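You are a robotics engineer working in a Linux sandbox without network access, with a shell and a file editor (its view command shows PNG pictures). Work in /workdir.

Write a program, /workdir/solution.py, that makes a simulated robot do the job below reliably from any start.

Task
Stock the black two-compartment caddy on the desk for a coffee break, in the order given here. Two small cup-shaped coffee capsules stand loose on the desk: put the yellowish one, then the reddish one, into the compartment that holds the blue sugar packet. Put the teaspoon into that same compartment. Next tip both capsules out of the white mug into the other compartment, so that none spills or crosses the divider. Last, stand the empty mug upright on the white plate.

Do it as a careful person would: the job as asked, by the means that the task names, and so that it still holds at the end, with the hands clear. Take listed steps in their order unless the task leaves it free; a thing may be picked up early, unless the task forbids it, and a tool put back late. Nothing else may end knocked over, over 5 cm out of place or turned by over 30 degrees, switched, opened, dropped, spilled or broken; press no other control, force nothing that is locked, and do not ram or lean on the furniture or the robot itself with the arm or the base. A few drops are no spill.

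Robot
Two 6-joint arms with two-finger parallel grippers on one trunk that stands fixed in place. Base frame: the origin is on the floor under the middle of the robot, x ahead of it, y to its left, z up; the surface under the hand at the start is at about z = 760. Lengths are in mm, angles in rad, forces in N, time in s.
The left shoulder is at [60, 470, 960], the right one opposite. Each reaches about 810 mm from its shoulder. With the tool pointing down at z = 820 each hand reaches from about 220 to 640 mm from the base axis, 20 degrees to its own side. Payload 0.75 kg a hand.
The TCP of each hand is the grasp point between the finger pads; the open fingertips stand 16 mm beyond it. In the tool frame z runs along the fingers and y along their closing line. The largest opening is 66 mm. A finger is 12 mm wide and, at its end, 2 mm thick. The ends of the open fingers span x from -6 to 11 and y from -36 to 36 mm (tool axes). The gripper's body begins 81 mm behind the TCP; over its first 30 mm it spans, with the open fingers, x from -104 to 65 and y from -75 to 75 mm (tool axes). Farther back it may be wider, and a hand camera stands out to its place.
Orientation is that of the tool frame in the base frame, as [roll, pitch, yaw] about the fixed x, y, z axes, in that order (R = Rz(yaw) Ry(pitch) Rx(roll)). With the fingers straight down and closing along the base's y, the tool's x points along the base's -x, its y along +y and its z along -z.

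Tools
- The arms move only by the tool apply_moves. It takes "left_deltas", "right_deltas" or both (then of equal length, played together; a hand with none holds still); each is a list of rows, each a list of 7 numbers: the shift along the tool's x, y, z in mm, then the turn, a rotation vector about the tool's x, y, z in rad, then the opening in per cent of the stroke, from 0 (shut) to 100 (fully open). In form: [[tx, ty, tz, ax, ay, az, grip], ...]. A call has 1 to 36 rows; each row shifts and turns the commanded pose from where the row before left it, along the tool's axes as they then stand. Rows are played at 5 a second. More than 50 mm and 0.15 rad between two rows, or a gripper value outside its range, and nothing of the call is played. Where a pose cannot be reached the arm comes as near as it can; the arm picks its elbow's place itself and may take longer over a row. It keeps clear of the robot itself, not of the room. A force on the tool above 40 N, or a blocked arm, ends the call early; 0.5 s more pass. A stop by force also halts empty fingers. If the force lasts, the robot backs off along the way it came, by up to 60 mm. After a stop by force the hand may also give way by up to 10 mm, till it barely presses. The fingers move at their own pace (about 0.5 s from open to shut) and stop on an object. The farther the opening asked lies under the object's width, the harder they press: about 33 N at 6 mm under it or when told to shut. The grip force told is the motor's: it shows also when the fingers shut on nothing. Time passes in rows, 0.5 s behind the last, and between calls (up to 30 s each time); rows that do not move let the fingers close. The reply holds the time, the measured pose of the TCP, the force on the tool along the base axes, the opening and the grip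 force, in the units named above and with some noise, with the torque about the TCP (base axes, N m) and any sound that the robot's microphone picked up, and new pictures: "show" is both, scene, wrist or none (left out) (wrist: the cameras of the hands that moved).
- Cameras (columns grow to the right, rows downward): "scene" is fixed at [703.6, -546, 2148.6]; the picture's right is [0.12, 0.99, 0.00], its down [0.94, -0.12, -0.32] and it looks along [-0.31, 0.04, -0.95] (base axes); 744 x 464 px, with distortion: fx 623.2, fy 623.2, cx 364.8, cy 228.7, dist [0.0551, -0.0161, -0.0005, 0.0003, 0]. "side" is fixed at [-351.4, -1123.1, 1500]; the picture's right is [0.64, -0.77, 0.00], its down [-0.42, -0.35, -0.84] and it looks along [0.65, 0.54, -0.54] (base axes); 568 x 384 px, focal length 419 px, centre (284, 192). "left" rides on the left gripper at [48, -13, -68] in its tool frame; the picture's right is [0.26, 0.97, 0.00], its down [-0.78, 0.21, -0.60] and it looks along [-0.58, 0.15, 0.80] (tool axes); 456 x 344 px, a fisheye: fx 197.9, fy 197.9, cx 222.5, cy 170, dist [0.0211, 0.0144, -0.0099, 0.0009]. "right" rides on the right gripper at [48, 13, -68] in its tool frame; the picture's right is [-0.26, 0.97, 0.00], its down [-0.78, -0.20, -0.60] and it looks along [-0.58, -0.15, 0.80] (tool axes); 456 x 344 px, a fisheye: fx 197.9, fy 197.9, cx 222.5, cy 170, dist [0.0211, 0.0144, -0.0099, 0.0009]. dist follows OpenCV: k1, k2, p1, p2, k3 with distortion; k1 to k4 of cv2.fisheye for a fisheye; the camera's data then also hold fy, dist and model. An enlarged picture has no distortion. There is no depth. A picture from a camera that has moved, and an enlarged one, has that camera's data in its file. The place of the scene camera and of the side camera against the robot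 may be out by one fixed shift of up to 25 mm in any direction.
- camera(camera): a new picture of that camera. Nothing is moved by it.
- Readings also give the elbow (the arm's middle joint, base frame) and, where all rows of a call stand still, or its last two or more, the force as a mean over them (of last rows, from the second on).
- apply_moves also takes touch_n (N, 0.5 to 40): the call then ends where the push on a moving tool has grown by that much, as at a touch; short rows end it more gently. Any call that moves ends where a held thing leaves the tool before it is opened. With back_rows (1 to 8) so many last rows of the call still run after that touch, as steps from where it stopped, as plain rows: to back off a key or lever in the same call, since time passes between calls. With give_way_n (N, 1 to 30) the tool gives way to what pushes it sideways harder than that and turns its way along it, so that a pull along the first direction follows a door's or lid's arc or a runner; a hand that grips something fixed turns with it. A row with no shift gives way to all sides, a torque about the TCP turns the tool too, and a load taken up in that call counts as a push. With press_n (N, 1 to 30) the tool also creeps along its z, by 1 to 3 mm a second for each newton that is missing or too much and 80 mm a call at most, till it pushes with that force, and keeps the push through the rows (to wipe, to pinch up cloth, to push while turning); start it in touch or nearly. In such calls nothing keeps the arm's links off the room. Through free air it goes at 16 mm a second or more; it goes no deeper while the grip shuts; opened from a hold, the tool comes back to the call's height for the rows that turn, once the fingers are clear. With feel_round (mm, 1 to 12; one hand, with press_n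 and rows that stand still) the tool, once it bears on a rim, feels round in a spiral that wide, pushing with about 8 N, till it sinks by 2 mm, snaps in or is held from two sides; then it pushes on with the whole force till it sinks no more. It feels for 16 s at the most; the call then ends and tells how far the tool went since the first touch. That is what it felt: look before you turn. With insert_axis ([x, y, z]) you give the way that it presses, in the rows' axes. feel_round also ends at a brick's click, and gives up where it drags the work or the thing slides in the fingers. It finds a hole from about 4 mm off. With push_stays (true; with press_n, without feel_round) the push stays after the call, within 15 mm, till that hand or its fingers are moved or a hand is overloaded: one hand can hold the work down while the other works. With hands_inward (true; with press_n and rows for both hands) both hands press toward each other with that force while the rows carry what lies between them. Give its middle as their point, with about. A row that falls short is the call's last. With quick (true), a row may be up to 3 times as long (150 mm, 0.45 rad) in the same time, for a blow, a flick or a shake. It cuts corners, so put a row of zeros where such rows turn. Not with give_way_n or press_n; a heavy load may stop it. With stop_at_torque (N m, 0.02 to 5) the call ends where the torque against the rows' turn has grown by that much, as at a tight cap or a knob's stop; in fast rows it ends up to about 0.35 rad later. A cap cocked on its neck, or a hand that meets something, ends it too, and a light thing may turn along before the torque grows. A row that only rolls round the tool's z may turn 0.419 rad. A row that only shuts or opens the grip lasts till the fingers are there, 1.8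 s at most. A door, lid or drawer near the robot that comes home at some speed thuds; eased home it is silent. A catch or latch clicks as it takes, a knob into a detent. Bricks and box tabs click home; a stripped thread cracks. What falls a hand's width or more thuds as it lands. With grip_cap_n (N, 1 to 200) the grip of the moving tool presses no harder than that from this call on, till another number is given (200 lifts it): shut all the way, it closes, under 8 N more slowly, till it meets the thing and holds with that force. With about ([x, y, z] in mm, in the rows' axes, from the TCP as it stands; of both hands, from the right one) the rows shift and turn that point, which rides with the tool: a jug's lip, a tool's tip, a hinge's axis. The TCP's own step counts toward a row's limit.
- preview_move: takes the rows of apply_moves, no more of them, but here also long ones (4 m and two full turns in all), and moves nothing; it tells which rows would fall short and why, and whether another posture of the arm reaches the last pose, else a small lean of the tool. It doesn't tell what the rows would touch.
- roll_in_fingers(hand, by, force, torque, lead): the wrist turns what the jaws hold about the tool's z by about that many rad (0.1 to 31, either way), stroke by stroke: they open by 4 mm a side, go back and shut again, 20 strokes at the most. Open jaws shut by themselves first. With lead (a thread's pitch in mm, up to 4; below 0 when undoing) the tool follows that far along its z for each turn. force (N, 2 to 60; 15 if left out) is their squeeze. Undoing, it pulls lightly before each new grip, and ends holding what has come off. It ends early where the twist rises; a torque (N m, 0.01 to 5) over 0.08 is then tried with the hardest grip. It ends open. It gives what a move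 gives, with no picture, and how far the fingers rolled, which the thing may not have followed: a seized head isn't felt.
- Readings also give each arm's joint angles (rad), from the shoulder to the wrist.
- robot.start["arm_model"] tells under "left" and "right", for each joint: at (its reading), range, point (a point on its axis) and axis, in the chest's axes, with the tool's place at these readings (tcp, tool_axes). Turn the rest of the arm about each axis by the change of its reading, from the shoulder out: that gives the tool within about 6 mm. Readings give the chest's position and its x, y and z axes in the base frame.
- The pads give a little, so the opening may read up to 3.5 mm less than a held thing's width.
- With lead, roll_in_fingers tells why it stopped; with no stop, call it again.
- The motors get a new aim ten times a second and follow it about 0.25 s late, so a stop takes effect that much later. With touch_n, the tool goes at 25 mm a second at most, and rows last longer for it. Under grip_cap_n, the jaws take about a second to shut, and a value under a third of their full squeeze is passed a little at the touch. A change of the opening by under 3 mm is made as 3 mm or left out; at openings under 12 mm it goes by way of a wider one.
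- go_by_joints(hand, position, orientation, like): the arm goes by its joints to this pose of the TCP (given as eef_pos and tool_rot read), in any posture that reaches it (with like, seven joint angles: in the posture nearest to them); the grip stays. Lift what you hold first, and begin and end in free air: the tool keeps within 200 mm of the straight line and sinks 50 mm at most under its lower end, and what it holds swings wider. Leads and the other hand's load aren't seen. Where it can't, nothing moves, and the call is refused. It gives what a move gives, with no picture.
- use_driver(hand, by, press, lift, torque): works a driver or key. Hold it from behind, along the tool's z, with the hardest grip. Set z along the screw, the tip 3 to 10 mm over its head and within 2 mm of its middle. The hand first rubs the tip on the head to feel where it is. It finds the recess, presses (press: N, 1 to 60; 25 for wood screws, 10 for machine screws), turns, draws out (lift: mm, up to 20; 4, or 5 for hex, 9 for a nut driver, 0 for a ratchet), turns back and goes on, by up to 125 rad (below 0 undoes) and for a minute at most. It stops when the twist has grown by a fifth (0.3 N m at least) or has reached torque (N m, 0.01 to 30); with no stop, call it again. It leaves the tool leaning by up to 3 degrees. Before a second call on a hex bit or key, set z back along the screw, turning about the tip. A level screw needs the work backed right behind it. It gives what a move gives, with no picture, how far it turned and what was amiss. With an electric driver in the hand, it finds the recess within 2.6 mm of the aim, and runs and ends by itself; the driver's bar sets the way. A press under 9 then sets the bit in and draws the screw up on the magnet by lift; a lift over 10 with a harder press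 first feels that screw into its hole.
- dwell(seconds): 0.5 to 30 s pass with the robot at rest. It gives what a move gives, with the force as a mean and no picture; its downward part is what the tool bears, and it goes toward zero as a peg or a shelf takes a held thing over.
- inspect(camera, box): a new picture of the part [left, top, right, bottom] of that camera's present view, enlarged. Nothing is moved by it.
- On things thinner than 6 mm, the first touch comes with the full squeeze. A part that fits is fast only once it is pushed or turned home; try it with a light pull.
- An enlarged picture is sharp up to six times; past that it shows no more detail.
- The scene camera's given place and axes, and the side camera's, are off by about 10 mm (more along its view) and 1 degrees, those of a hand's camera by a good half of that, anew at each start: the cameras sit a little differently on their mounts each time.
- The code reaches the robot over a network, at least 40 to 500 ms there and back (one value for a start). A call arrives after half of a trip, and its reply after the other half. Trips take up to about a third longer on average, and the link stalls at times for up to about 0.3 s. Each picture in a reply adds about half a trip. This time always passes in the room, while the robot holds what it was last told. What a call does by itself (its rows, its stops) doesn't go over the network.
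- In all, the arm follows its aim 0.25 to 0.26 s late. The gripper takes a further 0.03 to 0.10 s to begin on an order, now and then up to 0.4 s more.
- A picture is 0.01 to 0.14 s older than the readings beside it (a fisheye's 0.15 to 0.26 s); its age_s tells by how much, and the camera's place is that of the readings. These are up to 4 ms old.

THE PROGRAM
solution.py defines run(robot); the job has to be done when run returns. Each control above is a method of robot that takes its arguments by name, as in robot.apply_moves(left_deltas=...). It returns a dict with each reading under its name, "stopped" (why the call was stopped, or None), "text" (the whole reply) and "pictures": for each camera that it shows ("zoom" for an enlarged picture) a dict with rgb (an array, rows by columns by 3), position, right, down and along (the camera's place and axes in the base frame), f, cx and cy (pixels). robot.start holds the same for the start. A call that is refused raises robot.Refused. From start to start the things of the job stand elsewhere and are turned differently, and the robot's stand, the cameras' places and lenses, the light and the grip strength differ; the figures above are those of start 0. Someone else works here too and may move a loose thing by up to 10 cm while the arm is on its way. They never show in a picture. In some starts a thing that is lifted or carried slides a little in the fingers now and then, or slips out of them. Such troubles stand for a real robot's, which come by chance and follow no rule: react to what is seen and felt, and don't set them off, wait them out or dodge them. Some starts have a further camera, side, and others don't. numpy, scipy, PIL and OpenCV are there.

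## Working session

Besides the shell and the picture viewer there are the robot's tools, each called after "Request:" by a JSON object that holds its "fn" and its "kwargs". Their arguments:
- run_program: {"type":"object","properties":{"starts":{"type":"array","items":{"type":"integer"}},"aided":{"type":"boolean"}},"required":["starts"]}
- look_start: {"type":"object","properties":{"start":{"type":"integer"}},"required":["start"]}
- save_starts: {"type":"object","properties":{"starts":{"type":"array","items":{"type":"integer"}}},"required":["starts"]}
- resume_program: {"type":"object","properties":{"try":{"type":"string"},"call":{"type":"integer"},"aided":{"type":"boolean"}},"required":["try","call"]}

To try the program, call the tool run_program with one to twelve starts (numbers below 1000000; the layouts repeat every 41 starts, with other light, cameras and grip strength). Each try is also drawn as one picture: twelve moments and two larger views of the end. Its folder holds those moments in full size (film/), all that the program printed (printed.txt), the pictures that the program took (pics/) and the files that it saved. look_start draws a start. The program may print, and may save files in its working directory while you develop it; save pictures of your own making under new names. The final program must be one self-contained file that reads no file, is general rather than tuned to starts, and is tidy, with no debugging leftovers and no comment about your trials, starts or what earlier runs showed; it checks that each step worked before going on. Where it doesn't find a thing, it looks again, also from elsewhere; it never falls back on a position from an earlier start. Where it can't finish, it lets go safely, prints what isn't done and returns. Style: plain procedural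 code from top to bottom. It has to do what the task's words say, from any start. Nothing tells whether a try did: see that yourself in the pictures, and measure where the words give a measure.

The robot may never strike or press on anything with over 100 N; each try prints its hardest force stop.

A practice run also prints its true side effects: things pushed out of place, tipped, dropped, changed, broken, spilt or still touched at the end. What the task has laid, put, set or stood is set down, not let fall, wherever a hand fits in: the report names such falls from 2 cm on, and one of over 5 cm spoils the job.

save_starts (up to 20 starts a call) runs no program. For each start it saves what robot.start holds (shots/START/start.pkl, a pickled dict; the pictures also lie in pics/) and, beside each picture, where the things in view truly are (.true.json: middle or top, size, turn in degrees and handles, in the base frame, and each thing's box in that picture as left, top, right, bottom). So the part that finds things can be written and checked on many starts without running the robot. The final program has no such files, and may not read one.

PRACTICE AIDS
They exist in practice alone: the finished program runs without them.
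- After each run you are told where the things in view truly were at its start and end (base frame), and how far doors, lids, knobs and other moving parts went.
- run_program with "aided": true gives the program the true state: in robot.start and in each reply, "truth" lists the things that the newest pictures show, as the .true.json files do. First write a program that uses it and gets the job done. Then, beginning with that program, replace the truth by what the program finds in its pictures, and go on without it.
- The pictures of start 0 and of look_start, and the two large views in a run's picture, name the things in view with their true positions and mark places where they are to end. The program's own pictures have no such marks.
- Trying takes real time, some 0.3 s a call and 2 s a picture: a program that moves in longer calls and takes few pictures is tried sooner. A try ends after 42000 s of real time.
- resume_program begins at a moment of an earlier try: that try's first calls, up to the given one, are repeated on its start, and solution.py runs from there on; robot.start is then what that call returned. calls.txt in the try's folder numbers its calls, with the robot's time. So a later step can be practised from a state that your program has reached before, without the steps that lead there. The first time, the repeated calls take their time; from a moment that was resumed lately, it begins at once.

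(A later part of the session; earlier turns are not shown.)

Request:
{"fn": "run_program", "kwargs": {"starts": [207,208,209,210,211,212,213,214,215,216,217,218]}}

```text
start 207: the program ran to its end; ended at 366 s after 129 calls; force stops 0; side effects: none; picture: runs/059_start207/film.png
truly, at the start (base frame, mm): coffee capsule middle [297.0, -270.0, 773.0], turned -148.0 degrees; caddy top [429.0, -468.0, 764.0], turned 177.0 degrees; coffee capsule middle [450.0, -176.0, 773.0], turned -143.0 degrees; teaspoon middle [391.0, -193.0, 767.0], turned 86.0 degrees; coffee mug middle [255.0, -736.0, 807.0], turned 177.0 degrees; caddy top [422.0, -585.0, 764.0], turned 177.0 degrees; coffee capsule middle [290.0, -738.0, 780.0], turned 177.0 degrees; coffee capsule middle [256.0, -736.0, 780.0], turned 177.0 degrees; used plate middle [406.0, -846.0, 770.0], turned 177.0 degrees; sharpener crank middle [377.0, 485.0, 801.0], turned to 0.0 degrees (shut 0.0, open 360.0); shavings drawer middle [367.0, 539.0, 780.0], slid to 0.0 (shut 0.0, open 60.0); blunt pencil middle [383.0, 408.0, 763.0], turned 177.0 degrees; blunt pencil middle [381.0, 383.0, 763.0], turned 176.0 degrees; stitch selector middle [576.0, -288.0, 965.0], turned to 0.0 degrees (shut 0.0, open 70.0); winder spindle middle [651.0, -289.0, 1033.0], turned to 0.0 degrees (shut 0.0, open 360.0)
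truly, at the end (base frame, mm): coffee capsule middle [348.0, -479.0, 777.0], turned -115.0 degrees; caddy top [430.0, -468.0, 764.0], turned 177.0 degrees; coffee capsule middle [406.0, -482.0, 777.0], turned 152.0 degrees; teaspoon middle [353.0, -428.0, 771.0], turned 170.0 degrees; coffee mug middle [398.0, -876.0, 814.0], turned -107.0 degrees; caddy top [422.0, -585.0, 764.0], turned 177.0 degrees; coffee capsule middle [485.0, -551.0, 777.0], turned 179.0 degrees; coffee capsule middle [485.0, -587.0, 777.0], turned 61.0 degrees; used plate middle [406.0, -846.0, 770.0], turned 177.0 degrees; sharpener crank middle [377.0, 485.0, 801.0], turned to 0.0 degrees (shut 0.0, open 360.0); shavings drawer middle [367.0, 539.0, 780.0], slid to 0.0 (shut 0.0, open 60.0); blunt pencil middle [383.0, 408.0, 763.0], turned 177.0 degrees; blunt pencil middle [381.0, 383.0, 763.0], turned 176.0 degrees
truly, parts that move: sharpener crank turns from 0 (shut) to 360 (open) degrees: 0 at the start, 0 to 0 on the way, 0 at the end; shavings drawer slides from 0 (shut) to 60 (open) mm: 0 at the start, 0 to 0 on the way, 0 at the end; stitch selector turns from 0 (shut) to 70 (open) degrees: 0 at the start, 0 to 0 on the way, 0 at the end; winder spindle turns from 0 (shut) to 360 (open) degrees: 0 at the start, 0 to 0 on the way, 0 at the end; sewing speed dial turns from 0 (shut) to 70 (open) degrees: 0 at the start, 0 to 0 on the way, 0 at the end; handwheel turns from 0 (shut) to 360 (open) degrees: -0 at the start, -0 to -0 on the way, -0 at the end; sewing start key slides from 0 (shut) to 3 (open) mm: -0 at the start, -0 to -0 on the way, -0 at the end; sewing machine switch turns from 0 (shut) to 20 (open) degrees: -0 at the start, -0 to -0 on the way, -0 at the end

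start 208: the program ran to its end; ended at 378 s after 148 calls; force stops 0; side effects: none; picture: runs/059_start208/film.png
truly, at the start (base frame, mm): coffee capsule middle [335.0, 206.0, 773.0], turned 57.0 degrees; caddy top [430.0, 38.0, 764.0], turned -178.0 degrees; coffee capsule middle [416.0, 210.0, 773.0], turned -59.0 degrees; teaspoon middle [356.0, 260.0, 767.0], turned -177.0 degrees; coffee mug middle [282.0, -246.0, 807.0], turned -178.0 degrees; caddy top [434.0, -79.0, 764.0], turned -178.0 degrees; coffee capsule middle [317.0, -245.0, 780.0], turned -178.0 degrees; coffee capsule middle [283.0, -246.0, 780.0], turned -178.0 degrees; used plate middle [327.0, -408.0, 770.0], turned -176.0 degrees; sewing start key middle [562.0, 505.0, 950.0], slid to -0.0 (shut 0.0, open 3.0); presser foot lever middle [603.0, 553.0, 965.0], turned to 0.1 degrees (shut 0.0, open 50.0); needle bar middle [592.0, 506.0, 898.0], slid to 0.3 (shut 0.0, open 22.0); stitch selector middle [558.0, 231.0, 965.0], turned to 0.0 degrees (shut 0.0, open 70.0); bobbin cover middle [551.0, 504.0, 830.0], slid to 0.0 (shut 0.0, open 28.0); winder spindle middle [632.0, 237.0, 1033.0], turned to 0.0 degrees (shut 0.0, open 360.0); presser foot middle [602.0, 506.0, 848.0], slid to -0.0 (shut 0.0, open 6.0)
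truly, at the end (base frame, mm): coffee capsule middle [343.0, 20.0, 777.0], turned 71.0 degrees; caddy top [430.0, 38.0, 764.0], turned -178.0 degrees; coffee capsule middle [402.0, 24.0, 777.0], turned -42.0 degrees; teaspoon middle [346.0, 59.0, 771.0], turned -179.0 degrees; coffee mug middle [311.0, -411.0, 814.0], turned -177.0 degrees; caddy top [434.0, -79.0, 764.0], turned -178.0 degrees; coffee capsule middle [293.0, -104.0, 777.0], turned 21.0 degrees; coffee capsule middle [356.0, -46.0, 777.0], turned -75.0 degrees; used plate middle [327.0, -408.0, 770.0], turned -176.0 degrees; sewing start key middle [562.0, 505.0, 950.0], slid to -0.0 (shut 0.0, open 3.0); needle bar middle [592.0, 506.0, 898.0], slid to 0.3 (shut 0.0, open 22.0); ink pad middle [378.0, -723.0, 766.0], turned -88.0 degrees; rubber stamp middle [458.0, -720.0, 794.0], turned -88.0 degrees; bobbin cover middle [551.0, 504.0, 830.0], slid to 0.0 (shut 0.0, open 28.0)
truly, parts that move: sewing start key slides from 0 (shut) to 3 (open) mm: -0 at the start, -0 to -0 on the way, -0 at the end; presser foot lever turns from 0 (shut) to 50 (open) degrees: 0.1 at the start, 0.1 to 0.1 on the way, 0.1 at the end; needle bar slides from 0 (shut) to 22 (open) mm: 0.3 at the start, 0.3 to 0.3 on the way, 0.3 at the end; stitch selector turns from 0 (shut) to 70 (open) degrees: 0 at the start, 0 to 0 on the way, 0 at the end; bobbin cover slides from 0 (shut) to 28 (open) mm: 0 at the start, 0 to 0 on the way, 0 at the end; winder spindle turns from 0 (shut) to 360 (open) degrees: 0 at the start, 0 to 0 on the way, 0 at the end; presser foot slides from 0 (shut) to 6 (open) mm: -0 at the start, -0 to -0 on the way, -0 at the end; handwheel turns from 0 (shut) to 360 (open) degrees: -0 at the start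, -0 to -0 on the way, -0 at the end

start 209: the program ran to its end; ended at 307 s after 127 calls; force stops 0; side effects: none; picture: runs/059_start209/film.png
truly, at the start (base frame, mm): coffee capsule middle [644.0, -616.0, 773.0], turned -134.0 degrees; caddy top [564.0, -701.0, 764.0], turned 132.0 degrees; coffee capsule middle [731.0, -597.0, 773.0], turned -153.0 degrees; teaspoon middle [671.0, -370.0, 767.0], turned 41.0 degrees; coffee mug middle [251.0, -770.0, 807.0], turned 132.0 degrees; caddy top [477.0, -780.0, 764.0], turned 132.0 degrees; coffee capsule middle [275.0, -796.0, 780.0], turned 132.0 degrees; coffee capsule middle [252.0, -771.0, 780.0], turned 132.0 degrees; used plate middle [177.0, -961.0, 770.0], turned 58.0 degrees
truly, at the end (base frame, mm): coffee capsule middle [526.0, -680.0, 777.0], turned 171.0 degrees; caddy top [564.0, -701.0, 764.0], turned 132.0 degrees; coffee capsule middle [489.0, -629.0, 777.0], turned 96.0 degrees; teaspoon middle [532.0, -631.0, 771.0], turned -49.0 degrees; coffee mug middle [168.0, -944.0, 814.0], turned 122.0 degrees; caddy top [477.0, -780.0, 764.0], turned 132.0 degrees; coffee capsule middle [387.0, -696.0, 777.0], turned -118.0 degrees; coffee capsule middle [407.0, -649.0, 777.0], turned -98.0 degrees; used plate middle [177.0, -961.0, 770.0], turned 58.0 degrees
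truly, parts that move: stitch selector turns from 0 (shut) to 70 (open) degrees: 0 at the start, 0 to 0 on the way, 0 at the end; sewing speed dial turns from 0 (shut) to 70 (open) degrees: 0 at the start, 0 to 0 on the way, 0 at the end; sewing machine switch turns from 0 (shut) to 20 (open) degrees: -0 at the start, -0 to -0 on the way, -0 at the end; charger contact 1 slides from 0 (shut) to 4 (open) mm: -0 at the start, -0 to -0 on the way, -0 at the end; charger contact 2 slides from 0 (shut) to 4 (open) mm: -0 at the start, -0 to -0 on the way, -0 at the end; charger contact 3 slides from 0 (shut) to 4 (open) mm: -0 at the start, -0 to -0 on the way, -0 at the end; charger contact 4 slides from 0 (shut) to 4 (open) mm: -0 at the start, -0 to -0 on the way, -0 at the end; handwheel turns from 0 (shut) to 360 (open) degrees: -0 at the start, -0 to -0 on the way, -0 at the end

start 210: the program ran to its end; ended at 325 s after 128 calls; force stops 0; side effects: none; picture: runs/059_start210/film.png
truly, at the start (base frame, mm): coffee capsule middle [363.0, -173.0, 773.0], turned 7.0 degrees; caddy top [438.0, -454.0, 764.0], turned -180.0 degrees; coffee capsule middle [331.0, -297.0, 773.0], turned 116.0 degrees; teaspoon middle [454.0, -133.0, 767.0], turned 114.0 degrees; coffee mug middle [283.0, -734.0, 807.0], turned -180.0 degrees; caddy top [439.0, -571.0, 764.0], turned -180.0 degrees; coffee capsule middle [317.0, -733.0, 780.0], turned -180.0 degrees; coffee capsule middle [283.0, -734.0, 780.0], turned -180.0 degrees; used plate middle [441.0, -832.0, 770.0], turned -180.0 degrees; sharpener crank middle [320.0, 493.0, 801.0], turned to 0.0 degrees (shut 0.0, open 360.0); shavings drawer middle [306.0, 547.0, 780.0], slid to 0.0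 (shut 0.0, open 60.0); blunt pencil middle [331.0, 417.0, 763.0], turned -179.0 degrees; blunt pencil middle [331.0, 392.0, 763.0], turned 180.0 degrees; stitch selector middle [572.0, -264.0, 965.0], turned to 0.0 degrees (shut 0.0, open 70.0); winder spindle middle [646.0, -261.0, 1033.0], turned to 0.0 degrees (shut 0.0, open 360.0)
truly, at the end (base frame, mm): coffee capsule middle [365.0, -468.0, 777.0], turned 42.0 degrees; caddy top [438.0, -454.0, 764.0], turned -180.0 degrees; coffee capsule middle [434.0, -465.0, 777.0], turned 139.0 degrees; teaspoon middle [376.0, -429.0, 771.0], turned 0.0 degrees; coffee mug middle [441.0, -814.0, 814.0], turned 97.0 degrees; caddy top [439.0, -571.0, 764.0], turned -180.0 degrees; coffee capsule middle [467.0, -597.0, 777.0], turned -124.0 degrees; coffee capsule middle [524.0, -558.0, 777.0], turned -118.0 degrees; used plate middle [441.0, -832.0, 770.0], turned -180.0 degrees; sharpener crank middle [320.0, 493.0, 801.0], turned to 0.0 degrees (shut 0.0, open 360.0); shavings drawer middle [306.0, 547.0, 780.0], slid to 0.0 (shut 0.0, open 60.0); blunt pencil middle [331.0, 417.0, 763.0], turned -179.0 degrees; blunt pencil middle [331.0, 392.0, 763.0], turned 180.0 degrees
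truly, parts that move: sharpener crank turns from 0 (shut) to 360 (open) degrees: 0 at the start, 0 to 0 on the way, 0 at the end; shavings drawer slides from 0 (shut) to 60 (open) mm: 0 at the start, 0 to 0 on the way, 0 at the end; stitch selector turns from 0 (shut) to 70 (open) degrees: 0 at the start, 0 to 0 on the way, 0 at the end; winder spindle turns from 0 (shut) to 360 (open) degrees: 0 at the start, 0 to 0 on the way, 0 at the end; sewing speed dial turns from 0 (shut) to 70 (open) degrees: 0 at the start, 0 to 0 on the way, 0 at the end; handwheel turns from 0 (shut) to 360 (open) degrees: -0 at the start, -0 to -0 on the way, -0 at the end; sewing machine switch turns from 0 (shut) to 20 (open) degrees: -0 at the start, -0 to -0 on the way, -0 at the end; bobbin cover slides from 0 (shut) to 28 (open) mm: 0 at the start, 0 to 0 on the way, 0 at the end

start 211: the program ran to its end; ended at 322 s after 122 calls; force stops 0; side effects: none; picture: runs/059_start211/film.png
truly, at the start (base frame, mm): coffee capsule middle [329.0, -337.0, 773.0], turned -38.0 degrees; caddy top [422.0, -452.0, 764.0], turned 176.0 degrees; coffee capsule middle [455.0, -315.0, 773.0], turned 69.0 degrees; teaspoon middle [437.0, -122.0, 767.0], turned 135.0 degrees; coffee mug middle [245.0, -719.0, 807.0], turned 176.0 degrees; caddy top [414.0, -569.0, 764.0], turned 176.0 degrees; coffee capsule middle [280.0, -721.0, 780.0], turned 176.0 degrees; coffee capsule middle [246.0, -719.0, 780.0], turned 176.0 degrees; used plate middle [396.0, -830.0, 770.0], turned 176.0 degrees; sharpener crank middle [377.0, 501.0, 801.0], turned to 0.0 degrees (shut 0.0, open 360.0); shavings drawer middle [366.0, 556.0, 780.0], slid to 0.0 (shut 0.0, open 60.0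); blunt pencil middle [381.0, 424.0, 763.0], turned 177.0 degrees; blunt pencil middle [380.0, 399.0, 763.0], turned 176.0 degrees; stitch selector middle [569.0, -273.0, 965.0], turned to 0.0 degrees (shut 0.0, open 70.0); winder spindle middle [644.0, -275.0, 1033.0], turned to 0.0 degrees (shut 0.0, open 360.0)
truly, at the end (base frame, mm): coffee capsule middle [362.0, -456.0, 777.0], turned -33.0 degrees; caddy top [422.0, -452.0, 764.0], turned 176.0 degrees; coffee capsule middle [292.0, -453.0, 777.0], turned 18.0 degrees; teaspoon middle [337.0, -422.0, 771.0], turned 177.0 degrees; coffee mug middle [384.0, -829.0, 814.0], turned 167.0 degrees; caddy top [414.0, -569.0, 764.0], turned 176.0 degrees; coffee capsule middle [471.0, -538.0, 777.0], turned 2.0 degrees; coffee capsule middle [515.0, -605.0, 777.0], turned 8.0 degrees; used plate middle [396.0, -830.0, 770.0], turned 176.0 degrees; sharpener crank middle [377.0, 501.0, 801.0], turned to 0.0 degrees (shut 0.0, open 360.0); shavings drawer middle [366.0, 556.0, 780.0], slid to 0.0 (shut 0.0, open 60.0); blunt pencil middle [381.0, 424.0, 763.0], turned 177.0 degrees; blunt pencil middle [380.0, 399.0, 763.0], turned 176.0 degrees
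truly, parts that move: sharpener crank turns from 0 (shut) to 360 (open) degrees: 0 at the start, 0 to 0 on the way, 0 at the end; shavings drawer slides from 0 (shut) to 60 (open) mm: 0 at the start, 0 to 0 on the way, 0 at the end; stitch selector turns from 0 (shut) to 70 (open) degrees: 0 at the start, 0 to 0 on the way, 0 at the end; winder spindle turns from 0 (shut) to 360 (open) degrees: 0 at the start, 0 to 0 on the way, 0 at the end; sewing speed dial turns from 0 (shut) to 70 (open) degrees: 0 at the start, 0 to 0 on the way, 0 at the end; handwheel turns from 0 (shut) to 360 (open) degrees: -0 at the start, -0 to -0 on the way, -0 at the end; sewing machine switch turns from 0 (shut) to 20 (open) degrees: -0 at the start, -0 to -0 on the way, -0 at the end; charger contact 1 slides from 0 (shut) to 4 (open) mm: -0 at the start, -0 to -0 on the way, -0 at the end

start 212: the program ran to its end; ended at 282 s after 121 calls; force stops 0; side effects: none; picture: runs/059_start212/film.png
truly, at the start (base frame, mm): coffee capsule middle [325.0, -301.0, 773.0], turned -176.0 degrees; caddy top [447.0, -500.0, 764.0], turned 174.0 degrees; coffee capsule middle [424.0, -333.0, 773.0], turned 110.0 degrees; teaspoon middle [418.0, -190.0, 767.0], turned -136.0 degrees; coffee mug middle [262.0, -761.0, 807.0], turned 174.0 degrees; coffee capsule middle [297.0, -765.0, 780.0], turned 174.0 degrees; coffee capsule middle [263.0, -761.0, 780.0], turned 174.0 degrees; used plate middle [409.0, -877.0, 770.0], turned 174.0 degrees; sharpener crank middle [433.0, 454.0, 801.0], turned to 0.0 degrees (shut 0.0, open 360.0); shavings drawer middle [424.0, 509.0, 780.0], slid to 0.0 (shut 0.0, open 60.0); stitch selector middle [601.0, -326.0,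 965.0], turned to 0.0 degrees (shut 0.0, open 70.0); blunt pencil middle [435.0, 377.0, 763.0], turned 175.0 degrees; blunt pencil middle [433.0, 352.0, 763.0], turned 174.0 degrees; winder spindle middle [675.0, -330.0, 1033.0], turned to 0.0 degrees (shut 0.0, open 360.0)
truly, at the end (base frame, mm): coffee capsule middle [390.0, -511.0, 777.0], turned -127.0 degrees; caddy top [447.0, -500.0, 764.0], turned 174.0 degrees; coffee capsule middle [319.0, -495.0, 777.0], turned 152.0 degrees; teaspoon middle [379.0, -468.0, 771.0], turned 176.0 degrees; coffee mug middle [400.0, -868.0, 814.0], turned 120.0 degrees; caddy top [436.0, -616.0, 764.0], turned 174.0 degrees; coffee capsule middle [361.0, -609.0, 777.0], turned -113.0 degrees; coffee capsule middle [333.0, -623.0, 777.0], turned -80.0 degrees; used plate middle [409.0, -877.0, 770.0], turned 174.0 degrees; sharpener crank middle [433.0, 454.0, 801.0], turned to 0.0 degrees (shut 0.0, open 360.0); shavings drawer middle [424.0, 509.0, 780.0], slid to 0.0 (shut 0.0, open 60.0); blunt pencil middle [435.0, 377.0, 763.0], turned 175.0 degrees; blunt pencil middle [433.0, 352.0, 763.0], turned 174.0 degrees
truly, parts that move: sharpener crank turns from 0 (shut) to 360 (open) degrees: 0 at the start, 0 to 0 on the way, 0 at the end; shavings drawer slides from 0 (shut) to 60 (open) mm: 0 at the start, 0 to 0 on the way, 0 at the end; stitch selector turns from 0 (shut) to 70 (open) degrees: 0 at the start, 0 to 0 on the way, 0 at the end; winder spindle turns from 0 (shut) to 360 (open) degrees: 0 at the start, 0 to 0 on the way, 0 at the end; sewing speed dial turns from 0 (shut) to 70 (open) degrees: 0 at the start, 0 to 0 on the way, 0 at the end; sewing machine switch turns from 0 (shut) to 20 (open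) degrees: -0 at the start, -0 to -0 on the way, -0 at the end; handwheel turns from 0 (shut) to 360 (open) degrees: -0 at the start, -0 to -0 on the way, -0 at the end; letter scale tare button slides from 0 (shut) to 2 (open) mm: -0 at the start, -0 to -0 on the way, -0 at the end

start 213: the program ran to its end; ended at 338 s after 133 calls; force stops 0; side effects: none; picture: runs/059_start213/film.png
truly, at the start (base frame, mm): coffee capsule middle [597.0, -608.0, 773.0], turned 62.0 degrees; caddy top [418.0, -769.0, 764.0], turned 132.0 degrees; coffee capsule middle [517.0, -610.0, 773.0], turned 110.0 degrees; teaspoon middle [439.0, -508.0, 767.0], turned 29.0 degrees; coffee mug middle [105.0, -839.0, 807.0], turned 132.0 degrees; caddy top [331.0, -848.0, 764.0], turned 132.0 degrees; coffee capsule middle [129.0, -865.0, 780.0], turned 132.0 degrees; coffee capsule middle [106.0, -840.0, 780.0], turned 132.0 degrees; used plate middle [166.0, -1033.0, 770.0], turned -54.0 degrees
truly, at the end (base frame, mm): coffee capsule middle [364.0, -735.0, 777.0], turned 88.0 degrees; caddy top [418.0, -769.0, 764.0], turned 132.0 degrees; coffee capsule middle [423.0, -761.0, 777.0], turned 144.0 degrees; teaspoon middle [384.0, -689.0, 771.0], turned 130.0 degrees; coffee mug middle [170.0, -1023.0, 814.0], turned 65.0 degrees; caddy top [331.0, -848.0, 764.0], turned 132.0 degrees; coffee capsule middle [317.0, -814.0, 777.0], turned 154.0 degrees; coffee capsule middle [264.0, -775.0, 777.0], turned -151.0 degrees; used plate middle [166.0, -1034.0, 770.0], turned -54.0 degrees
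truly, parts that move: stitch selector turns from 0 (shut) to 70 (open) degrees: 0 at the start, 0 to 0 on the way, 0 at the end; sewing speed dial turns from 0 (shut) to 70 (open) degrees: 0 at the start, 0 to 0 on the way, 0 at the end; sewing machine switch turns from 0 (shut) to 20 (open) degrees: -0 at the start, -0 to -0 on the way, -0 at the end; handwheel turns from 0 (shut) to 360 (open) degrees: -0 at the start, -0 to -0 on the way, -0 at the end; charger contact 1 slides from 0 (shut) to 4 (open) mm: -0 at the start, -0 to -0 on the way, -0 at the end; winder spindle turns from 0 (shut) to 360 (open) degrees: 0 at the start, 0 to 0 on the way, 0 at the end; charger contact 2 slides from 0 (shut) to 4 (open) mm: -0 at the start, -0 to -0 on the way, -0 at the end; charger contact 3 slides from 0 (shut) to 4 (open) mm: -0 at the start, -0 to -0 on the way, -0 at the end

start 214: the program ran to its end; ended at 488 s after 172 calls; force stops 0; side effects: none; picture: runs/059_start214/film.png
truly, at the start (base frame, mm): coffee capsule middle [298.0, 114.0, 773.0], turned 124.0 degrees; caddy top [406.0, -77.0, 764.0], turned -179.0 degrees; coffee capsule middle [407.0, 222.0, 773.0], turned 74.0 degrees; teaspoon middle [289.0, 220.0, 767.0], turned -71.0 degrees; coffee mug middle [253.0, -358.0, 807.0], turned -179.0 degrees; caddy top [408.0, -194.0, 764.0], turned -179.0 degrees; coffee capsule middle [288.0, -357.0, 780.0], turned -179.0 degrees; coffee capsule middle [254.0, -358.0, 780.0], turned -179.0 degrees; used plate middle [412.0, -455.0, 770.0], turned -179.0 degrees; sewing start key middle [548.0, 387.0, 950.0], slid to -0.0 (shut 0.0, open 3.0); presser foot lever middle [591.0, 435.0, 965.0], turned to 0.1 degrees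 (shut 0.0, open 50.0); bobbin cover middle [537.0, 387.0, 830.0], slid to 0.0 (shut 0.0, open 28.0); wound bobbin middle [548.0, 387.0, 822.0], turned -179.0 degrees; presser foot middle [588.0, 388.0, 848.0], slid to -0.0 (shut 0.0, open 6.0)
truly, at the end (base frame, mm): coffee capsule middle [322.0, -86.0, 777.0], turned 3.0 degrees; caddy top [406.0, -75.0, 764.0], turned -180.0 degrees; coffee capsule middle [391.0, -85.0, 777.0], turned -94.0 degrees; teaspoon middle [326.0, -50.0, 771.0], turned -179.0 degrees; coffee mug middle [399.0, -456.0, 814.0], turned 176.0 degrees; caddy top [407.0, -192.0, 764.0], turned -180.0 degrees; coffee capsule middle [278.0, -229.0, 777.0], turned 78.0 degrees; coffee capsule middle [276.0, -195.0, 777.0], turned 148.0 degrees; used plate middle [413.0, -455.0, 770.0], turned -179.0 degrees; sewing start key middle [548.0, 387.0, 950.0], slid to -0.0 (shut 0.0, open 3.0); presser foot lever middle [591.0, 435.0, 965.0], turned to 0.1 degrees (shut 0.0, open 50.0); bobbin cover middle [537.0, 387.0, 830.0], slid to 0.0 (shut 0.0, open 28.0); blunt pencil middle [293.0, 768.0, 763.0], turned -180.0 degrees; ink pad middle [339.0, -836.0, 766.0], turned -89.0 degrees; felt patch middle [506.0, 547.0, 761.0], turned -99.0 degrees; wound bobbin middle [548.0, 387.0, 822.0], turned -179.0 degrees
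truly, parts that move: sewing start key slides from 0 (shut) to 3 (open) mm: -0 at the start, -0 to -0 on the way, -0 at the end; presser foot lever turns from 0 (shut) to 50 (open) degrees: 0.1 at the start, 0.1 to 0.1 on the way, 0.1 at the end; bobbin cover slides from 0 (shut) to 28 (open) mm: 0 at the start, 0 to 0 on the way, 0 at the end; presser foot slides from 0 (shut) to 6 (open) mm: -0 at the start, -0 to -0 on the way, -0 at the end; stitch selector turns from 0 (shut) to 70 (open) degrees: 0 at the start, 0 to 0 on the way, 0 at the end; handwheel turns from 0 (shut) to 360 (open) degrees: -0 at the start, -0 to -0 on the way, -0 at the end; sewing speed dial turns from 0 (shut) to 70 (open) degrees: 0 at the start, 0 to 0 on the way, 0 at the end; winder spindle turns from 0 (shut) to 360 (open) degrees: 0 at the start, 0 to 0 on the way, 0 at the end

start 215: the program ran to its end; ended at 328 s after 142 calls; force stops 0; side effects: none; picture: runs/059_start215/film.png
truly, at the start (base frame, mm): coffee capsule middle [271.0, 128.0, 773.0], turned -127.0 degrees; caddy top [408.0, -25.0, 764.0], turned 177.0 degrees; coffee capsule middle [279.0, 192.0, 773.0], turned -34.0 degrees; teaspoon middle [358.0, 254.0, 767.0], turned 71.0 degrees; coffee mug middle [238.0, -296.0, 807.0], turned 177.0 degrees; caddy top [403.0, -142.0, 764.0], turned 177.0 degrees; coffee capsule middle [272.0, -298.0, 780.0], turned 177.0 degrees; coffee capsule middle [238.0, -296.0, 780.0], turned 177.0 degrees; used plate middle [391.0, -403.0, 770.0], turned 177.0 degrees; sewing start key middle [578.0, 429.0, 950.0], slid to -0.0 (shut 0.0, open 3.0); presser foot lever middle [623.0, 474.0, 965.0], turned to 0.1 degrees (shut 0.0, open 50.0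); bobbin cover middle [567.0, 430.0, 830.0], slid to 0.0 (shut 0.0, open 28.0); wound bobbin middle [578.0, 429.0, 822.0], turned 177.0 degrees; stitch selector middle [552.0, 157.0, 965.0], turned to 0.0 degrees (shut 0.0, open 70.0); presser foot middle [618.0, 427.0, 848.0], slid to -0.0 (shut 0.0, open 6.0)
truly, at the end (base frame, mm): coffee capsule middle [362.0, -36.0, 777.0], turned -100.0 degrees; caddy top [408.0, -25.0, 764.0], turned 177.0 degrees; coffee capsule middle [284.0, -23.0, 777.0], turned 69.0 degrees; teaspoon middle [347.0, 3.0, 771.0], turned 179.0 degrees; coffee mug middle [370.0, -403.0, 814.0], turned -180.0 degrees; caddy top [402.0, -142.0, 764.0], turned 177.0 degrees; coffee capsule middle [341.0, -103.0, 778.0], turned -71.0 degrees; coffee capsule middle [319.0, -173.0, 777.0], turned -161.0 degrees; used plate middle [391.0, -403.0, 770.0], turned 177.0 degrees; sewing start key middle [578.0, 429.0, 950.0], slid to -0.0 (shut 0.0, open 3.0); presser foot lever middle [623.0, 474.0, 965.0], turned to 0.1 degrees (shut 0.0, open 50.0); rubber stamp middle [373.0, -783.0, 794.0], turned -93.0 degrees; ink pad middle [294.0, -779.0, 766.0], turned -93.0 degrees; flat battery middle [479.0, -662.0, 766.0], turned -179.0 degrees; flat battery middle [478.0, -690.0, 766.0], turned 172.0 degrees; bobbin cover middle [567.0, 430.0, 830.0], slid to 0.0 (shut 0.0, open 28.0)
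truly, parts that move: sewing start key slides from 0 (shut) to 3 (open) mm: -0 at the start, -0 to -0 on the way, -0 at the end; presser foot lever turns from 0 (shut) to 50 (open) degrees: 0.1 at the start, 0.1 to 0.1 on the way, 0.1 at the end; bobbin cover slides from 0 (shut) to 28 (open) mm: 0 at the start, 0 to 0 on the way, 0 at the end; stitch selector turns from 0 (shut) to 70 (open) degrees: 0 at the start, 0 to 0 on the way, 0 at the end; presser foot slides from 0 (shut) to 6 (open) mm: -0 at the start, -0 to -0 on the way, -0 at the end; presser bar slides from 0 (shut) to 16 (open) mm: 0 at the start, 0 to 0 on the way, 0 at the end; handwheel turns from 0 (shut) to 360 (open) degrees: -0 at the start, -0 to -0 on the way, -0 at the end; letter scale tare button slides from 0 (shut) to 2 (open) mm: -0 at the start, -0 to -0 on the way, -0 at the end

start 216: the program ran to its end; ended at 423 s after 174 calls; force stops 0; side effects: none; picture: runs/059_start216/film.png
truly, at the start (base frame, mm): coffee capsule middle [655.0, -397.0, 773.0], turned 149.0 degrees; caddy top [579.0, -659.0, 764.0], turned 140.0 degrees; coffee capsule middle [645.0, -551.0, 773.0], turned 102.0 degrees; teaspoon middle [742.0, -437.0, 767.0], turned 19.0 degrees; coffee mug middle [280.0, -772.0, 807.0], turned 140.0 degrees; caddy top [505.0, -749.0, 764.0], turned 140.0 degrees; coffee capsule middle [307.0, -795.0, 780.0], turned 140.0 degrees; coffee capsule middle [281.0, -773.0, 780.0], turned 140.0 degrees; used plate middle [366.0, -943.0, 770.0], turned 138.0 degrees
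truly, at the end (base frame, mm): coffee capsule middle [535.0, -651.0, 777.0], turned 75.0 degrees; caddy top [579.0, -659.0, 764.0], turned 140.0 degrees; coffee capsule middle [496.0, -602.0, 777.0], turned 40.0 degrees; teaspoon middle [537.0, -594.0, 771.0], turned -41.0 degrees; coffee mug middle [363.0, -925.0, 814.0], turned 99.0 degrees; caddy top [505.0, -749.0, 764.0], turned 140.0 degrees; coffee capsule middle [450.0, -710.0, 777.0], turned 164.0 degrees; coffee capsule middle [406.0, -647.0, 777.0], turned 177.0 degrees; used plate middle [366.0, -943.0, 770.0], turned 138.0 degrees
truly, parts that move: stitch selector turns from 0 (shut) to 70 (open) degrees: 0 at the start, 0 to 0 on the way, 0 at the end; sewing speed dial turns from 0 (shut) to 70 (open) degrees: 0 at the start, 0 to 0 on the way, 0 at the end; handwheel turns from 0 (shut) to 360 (open) degrees: -0 at the start, -0 to -0 on the way, -0 at the end; winder spindle turns from 0 (shut) to 360 (open) degrees: 0 at the start, 0 to 0 on the way, 0 at the end; charger contact 1 slides from 0 (shut) to 4 (open) mm: -0 at the start, -0 to -0 on the way, -0 at the end; charger contact 2 slides from 0 (shut) to 4 (open) mm: -0 at the start, -0 to -0 on the way, -0 at the end; charger contact 3 slides from 0 (shut) to 4 (open) mm: -0 at the start, -0 to -0 on the way, -0 at the end; charger contact 4 slides from 0 (shut) to 4 (open) mm: -0 at the start, -0 to -0 on the way, -0 at the end

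start 217: the program ran to its end; ended at 280 s after 128 calls; force stops 0; side effects: none; picture: runs/059_start217/film.png
truly, at the start (base frame, mm): coffee capsule middle [494.0, -552.0, 773.0], turned 63.0 degrees; caddy top [459.0, -770.0, 764.0], turned 129.0 degrees; coffee capsule middle [548.0, -670.0, 773.0], turned -88.0 degrees; teaspoon middle [686.0, -581.0, 767.0], turned -88.0 degrees; coffee mug middle [143.0, -825.0, 807.0], turned 129.0 degrees; caddy top [368.0, -845.0, 764.0], turned 129.0 degrees; coffee capsule middle [165.0, -852.0, 780.0], turned 129.0 degrees; used plate middle [51.0, -965.0, 770.0], turned 132.0 degrees
truly, at the end (base frame, mm): coffee capsule middle [401.0, -727.0, 777.0], turned 86.0 degrees; caddy top [459.0, -770.0, 764.0], turned 129.0 degrees; coffee capsule middle [369.0, -675.0, 777.0], turned -132.0 degrees; teaspoon middle [415.0, -689.0, 771.0], turned -64.0 degrees; coffee mug middle [42.0, -950.0, 814.0], turned 112.0 degrees; caddy top [368.0, -844.0, 764.0], turned 129.0 degrees; coffee capsule middle [272.0, -788.0, 778.0], turned -6.0 degrees; coffee capsule middle [344.0, -795.0, 777.0], turned 98.0 degrees; used plate middle [51.0, -965.0, 770.0], turned 132.0 degrees
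truly, parts that move: stitch selector turns from 0 (shut) to 70 (open) degrees: 0 at the start, 0 to 0 on the way, 0 at the end; sewing speed dial turns from 0 (shut) to 70 (open) degrees: 0 at the start, 0 to 0 on the way, 0 at the end; sewing machine switch turns from 0 (shut) to 20 (open) degrees: -0 at the start, -0 to -0 on the way, -0 at the end; handwheel turns from 0 (shut) to 360 (open) degrees: -0 at the start, -0 to -0 on the way, -0 at the end; letter scale tare button slides from 0 (shut) to 2 (open) mm: -0 at the start, -0 to -0 on the way, -0 at the end; winder spindle turns from 0 (shut) to 360 (open) degrees: 0 at the start, 0 to 0 on the way, 0 at the end; charger contact 1 slides from 0 (shut) to 4 (open) mm: -0 at the start, -0 to -0 on the way, -0 at the end; charger contact 2 slides from 0 (shut) to 4 (open) mm: -0 at the start, -0 to -0 on the way, -0 at the end

start 218: the program ran to its end; ended at 312 s after 133 calls; force stops 0; side effects: none; picture: runs/059_start218/film.png
truly, at the start (base frame, mm): coffee capsule middle [410.0, -261.0, 773.0], turned -152.0 degrees; caddy top [422.0, -447.0, 764.0], turned 176.0 degrees; coffee capsule middle [264.0, -285.0, 773.0], turned -40.0 degrees; teaspoon middle [304.0, -211.0, 767.0], turned 12.0 degrees; coffee mug middle [246.0, -715.0, 807.0], turned 176.0 degrees; caddy top [414.0, -564.0, 764.0], turned 176.0 degrees; coffee capsule middle [281.0, -717.0, 780.0], turned 176.0 degrees; coffee capsule middle [247.0, -715.0, 780.0], turned 176.0 degrees; used plate middle [397.0, -825.0, 770.0], turned 176.0 degrees; sharpener crank middle [372.0, 505.0, 801.0], turned to 0.0 degrees (shut 0.0, open 360.0); stitch selector middle [568.0, -268.0, 965.0], turned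 to 0.0 degrees (shut 0.0, open 70.0); shavings drawer middle [362.0, 560.0, 780.0], slid to 0.0 (shut 0.0, open 60.0); blunt pencil middle [377.0, 429.0, 763.0], turned 177.0 degrees; blunt pencil middle [376.0, 404.0, 763.0], turned 176.0 degrees; winder spindle middle [643.0, -269.0, 1033.0], turned to 0.0 degrees (shut 0.0, open 360.0); handwheel middle [639.0, -341.0, 975.0], turned to -0.0 degrees (shut 0.0, open 360.0)
truly, at the end (base frame, mm): coffee capsule middle [364.0, -456.0, 777.0], turned 169.0 degrees; caddy top [422.0, -446.0, 764.0], turned 176.0 degrees; coffee capsule middle [294.0, -447.0, 777.0], turned -21.0 degrees; teaspoon middle [336.0, -415.0, 771.0], turned -3.0 degrees; coffee mug middle [385.0, -827.0, 814.0], turned 171.0 degrees; caddy top [414.0, -563.0, 764.0], turned 176.0 degrees; coffee capsule middle [502.0, -565.0, 777.0], turned 21.0 degrees; coffee capsule middle [403.0, -596.0, 777.0], turned -89.0 degrees; used plate middle [397.0, -825.0, 770.0], turned 176.0 degrees
truly, parts that move: sharpener crank turns from 0 (shut) to 360 (open) degrees: 0 at the start, 0 to 0 on the way, 0 at the end; stitch selector turns from 0 (shut) to 70 (open) degrees: 0 at the start, 0 to 0 on the way, 0 at the end; shavings drawer slides from 0 (shut) to 60 (open) mm: 0 at the start, 0 to 0 on the way, 0 at the end; winder spindle turns from 0 (shut) to 360 (open) degrees: 0 at the start, 0 to 0 on the way, 0 at the end; handwheel turns from 0 (shut) to 360 (open) degrees: -0 at the start, -0 to -0 on the way, -0 at the end; letter scale tare button slides from 0 (shut) to 2 (open) mm: -0 at the start, -0 to -0 on the way, -0 at the end; charger contact 1 slides from 0 (shut) to 4 (open) mm: -0 at the start, -0 to -0 on the way, -0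 at the end; charger contact 2 slides from 0 (shut) to 4 (open) mm: -0 at the start, -0 to -0 on the way, -0 at the end
```

```bash
cd /workdir
for s in $(seq 207 218); do echo "$s printed: $(cat runs/059_start$s/printed.txt | tr '\n' '|' | cut -c1-200)"; done
cat > /tmp/ends.py <<'E'
import numpy as np
# start: sugar-side top, other top, turn, two loose capsules, spoon, two mug capsules, mug, mug turn, plate
D={207:((430,-468),(422,-585),177,(348,-479),(406,-482),(353,-428),(485,-551),(485,-587),(398,-876),-107,(406,-846)),
208:((430,38),(434,-79),-178,(343,20),(402,24),(346,59),(293,-104),(356,-46),(311,-411),-177,(327,-408)),
209:((564,-701),(477,-780),132,(526,-680),(489,-629),(532,-631),(387,-696),(407,-649),(168,-944),122,(177,-961)),
210:((438,-454),(439,-571),180,(365,-468),(434,-465),(376,-429),(467,-597),(524,-558),(441,-814),97,(441,-832)),
211:((422,-452),(414,-569),176,(362,-456),(292,-453),(337,-422),(471,-538),(515,-605),(384,-829),167,(396,-830)),
212:((447,-500),(436,-616),174,(390,-511),(319,-495),(379,-468),(361,-609),(333,-623),(400,-868),120,(409,-877)),
213:((418,-769),(331,-848),132,(364,-735),(423,-761),(384,-689),(317,-814),(264,-775),(170,-1023),65,(166,-1034)),
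214:((406,-75),(407,-192),180,(322,-86),(391,-85),(326,-50),(278,-229),(276,-195),(399,-456),176,(413,-455)),
215:((408,-25),(402,-142),177,(362,-36),(284,-23),(347,3),(341,-103),(319,-173),(370,-403),180,(391,-403)),
216:((579,-659),(505,-749),140,(535,-651),(496,-602),(537,-594),(450,-710),(406,-647),(363,-925),99,(366,-943)),
217:((459,-770),(368,-844),129,(401,-727),(369,-675),(415,-689),(272,-788),(344,-795),(42,-950),112,(51,-965)),
218:((422,-446),(414,-563),176,(364,-456),(294,-447),(336,-415),(502,-565),(403,-596),(385,-827),171,(397,-825))}
for s,(a,b,t,*r) in D.items():
    a,b=np.array(a,float),np.array(b,float); c=(a+b)/2; v=(a-b)/np.linalg.norm(a-b); u=np.array([v[1],-v[0]])
    uv=[(round((np.array(p)-c)@u),round((np.array(p)-c)@v)) for p in r[:5]]
    ok=all(abs(x)<160 and 4<y<110 for x,y in uv[:3]) and all(abs(x)<160 and -110<y<-4 for x,y in uv[3:])
    h=np.radians(r[6]); ax=np.array(r[5])-19*np.array([np.cos(h),np.sin(h)])
    print(s,'compartments ok' if ok else 'WRONG',uv,'mug axis off plate middle %.0f mm'%np.linalg.norm(ax-r[7]))
E
python3 /tmp/ends.py
```

```text
207 printed: 
208 printed: 
209 printed: 
210 printed: 
211 printed: 
212 printed: 
213 printed: 
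214 printed: 
215 printed: 
216 printed: 
217 printed: 
218 printed: 
207 compartments ok [(-81, 42), (-23, 43), (-80, 93), (61, -20), (63, -56)] mug axis off plate middle 12 mm
208 compartments ok [(-88, 44), (-28, 45), (-83, 82), (-142, -79), (-77, -23)] mug axis off plate middle 4 mm
209 compartments ok [(-41, 45), (-104, 52), (-73, 82), (-123, -69), (-144, -23)] mug axis off plate middle 1 mm
210 compartments ok [(-73, 45), (-4, 48), (-62, 84), (28, -85), (85, -46)] mug axis off plate middle 2 mm
211 compartments ok [(-60, 51), (-130, 49), (-87, 83), (55, -24), (103, -88)] mug axis off plate middle 7 mm
212 compartments ok [(-56, 42), (-128, 51), (-71, 84), (-75, -58), (-102, -75)] mug axis off plate middle 7 mm
213 compartments ok [(-61, 42), (-3, 68), (-82, 87), (-35, -46), (-99, -59)] mug axis off plate middle 7 mm
214 compartments ok [(-84, 48), (-15, 49), (-80, 84), (-129, -94), (-131, -60)] mug axis off plate middle 5 mm
215 compartments ok [(-45, 45), (-124, 54), (-62, 83), (-63, -23), (-81, -94)] mug axis off plate middle 2 mm
216 compartments ok [(-39, 36), (-100, 50), (-74, 82), (-67, -63), (-141, -42)] mug axis off plate middle 1 mm
217 compartments ok [(-70, 41), (-130, 49), (-91, 76), (-104, -98), (-53, -46)] mug axis off plate middle 3 mm
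218 compartments ok [(-57, 45), (-128, 49), (-88, 84), (88, -55), (-9, -92)] mug axis off plate middle 8 mm
```

View /workdir/runs/059_start214/film.png

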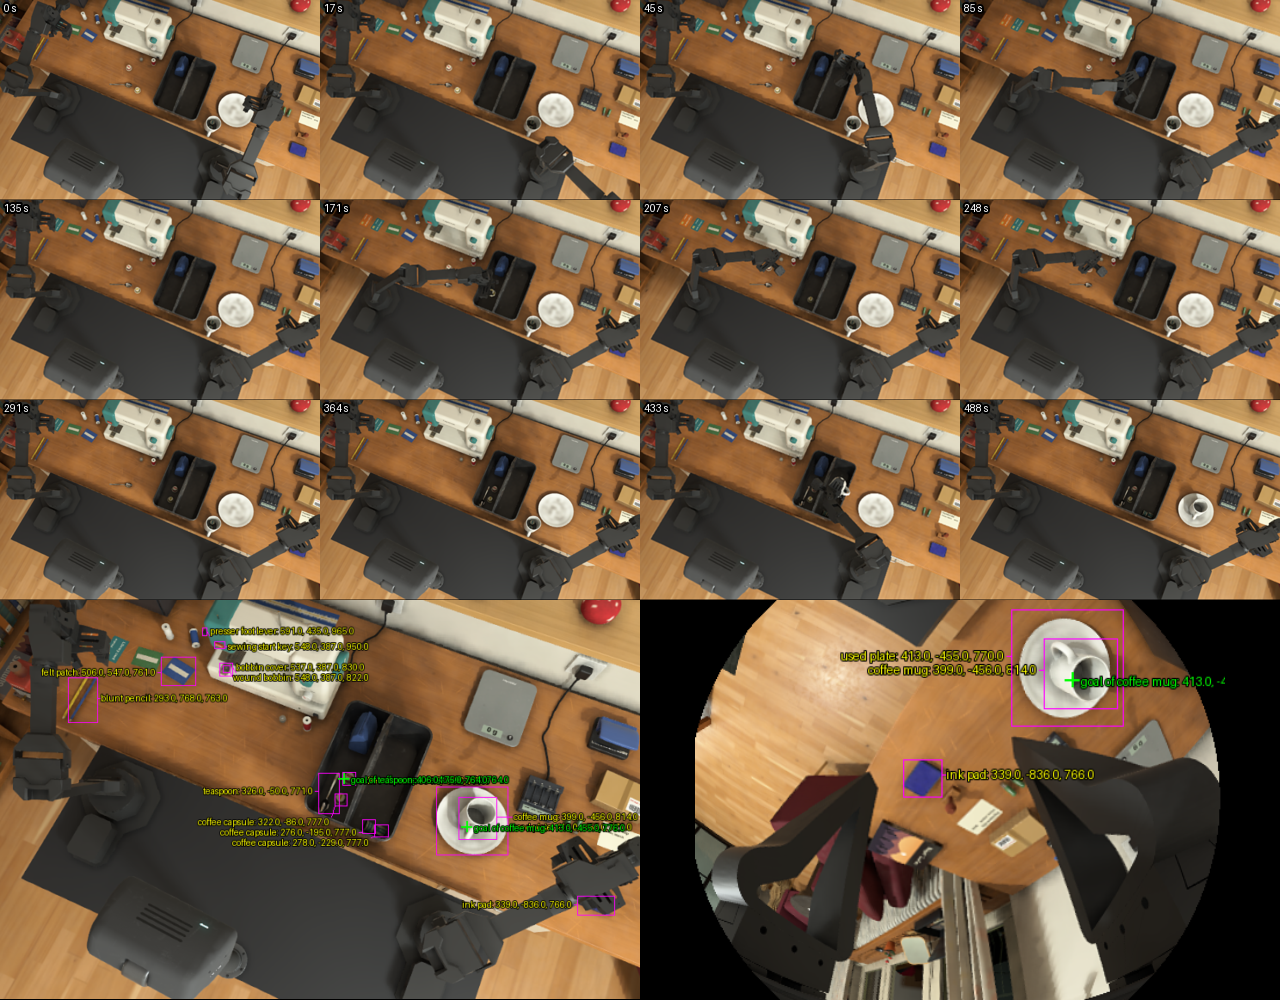

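View /workdir/runs/059_start216/film.png

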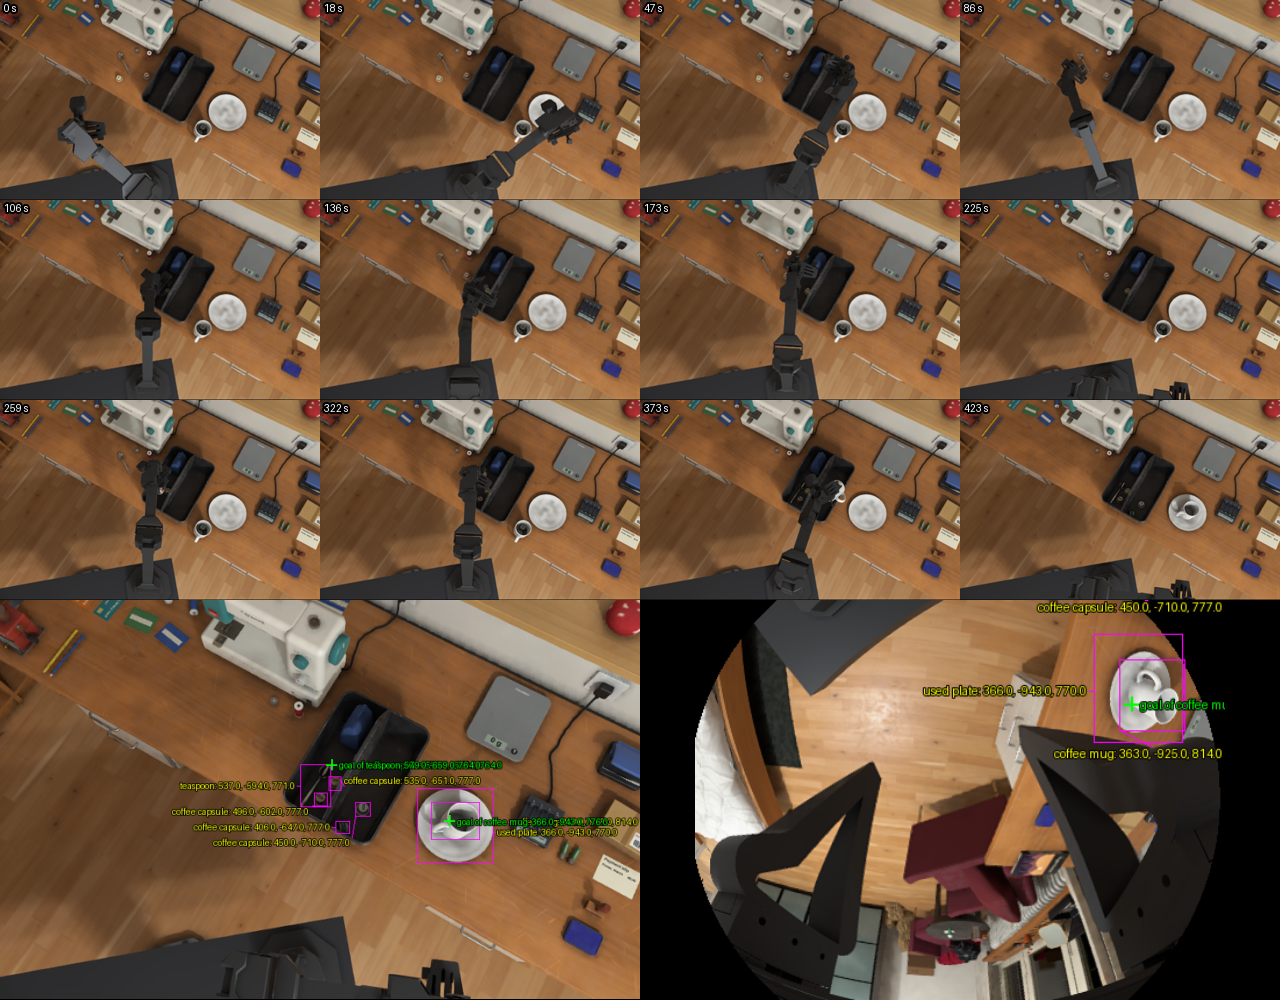

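```bash
cd /workdir && ls runs/059_start214 && sed -n '1,3p;60,72p' runs/059_start214/calls.txt | cut -c1-220; echo ...; cat runs/053_start*/calls.txt runs/059_start*/calls.txt | grep -i -o -E "(stop|slip|left the|leaves|thud|lost)[^,;]{0,60}" | sed -E 's/[0-9.]+/N/g' | sort | uniq -c | sort -rn | head; cmp solution.py keep/final_1.py && echo "solution.py is the tested file"
```

```text
calls.txt
film
film.png
pics
printed.txt
solution.py
1 0.3 s camera
2 7.0 s apply_moves
3 11.5 s apply_moves
60 161.7 s apply_moves
61 170.9 s apply_moves
62 172.0 s apply_moves
63 172.4 s camera
64 175.3 s apply_moves
65 177.7 s apply_moves
66 180.1 s apply_moves
67 183.4 s apply_moves
68 183.8 s camera
69 184.7 s inspect
70 192.1 s apply_moves
71 192.5 s camera
72 195.3 s inspect
...
solution.py is the tested file
```

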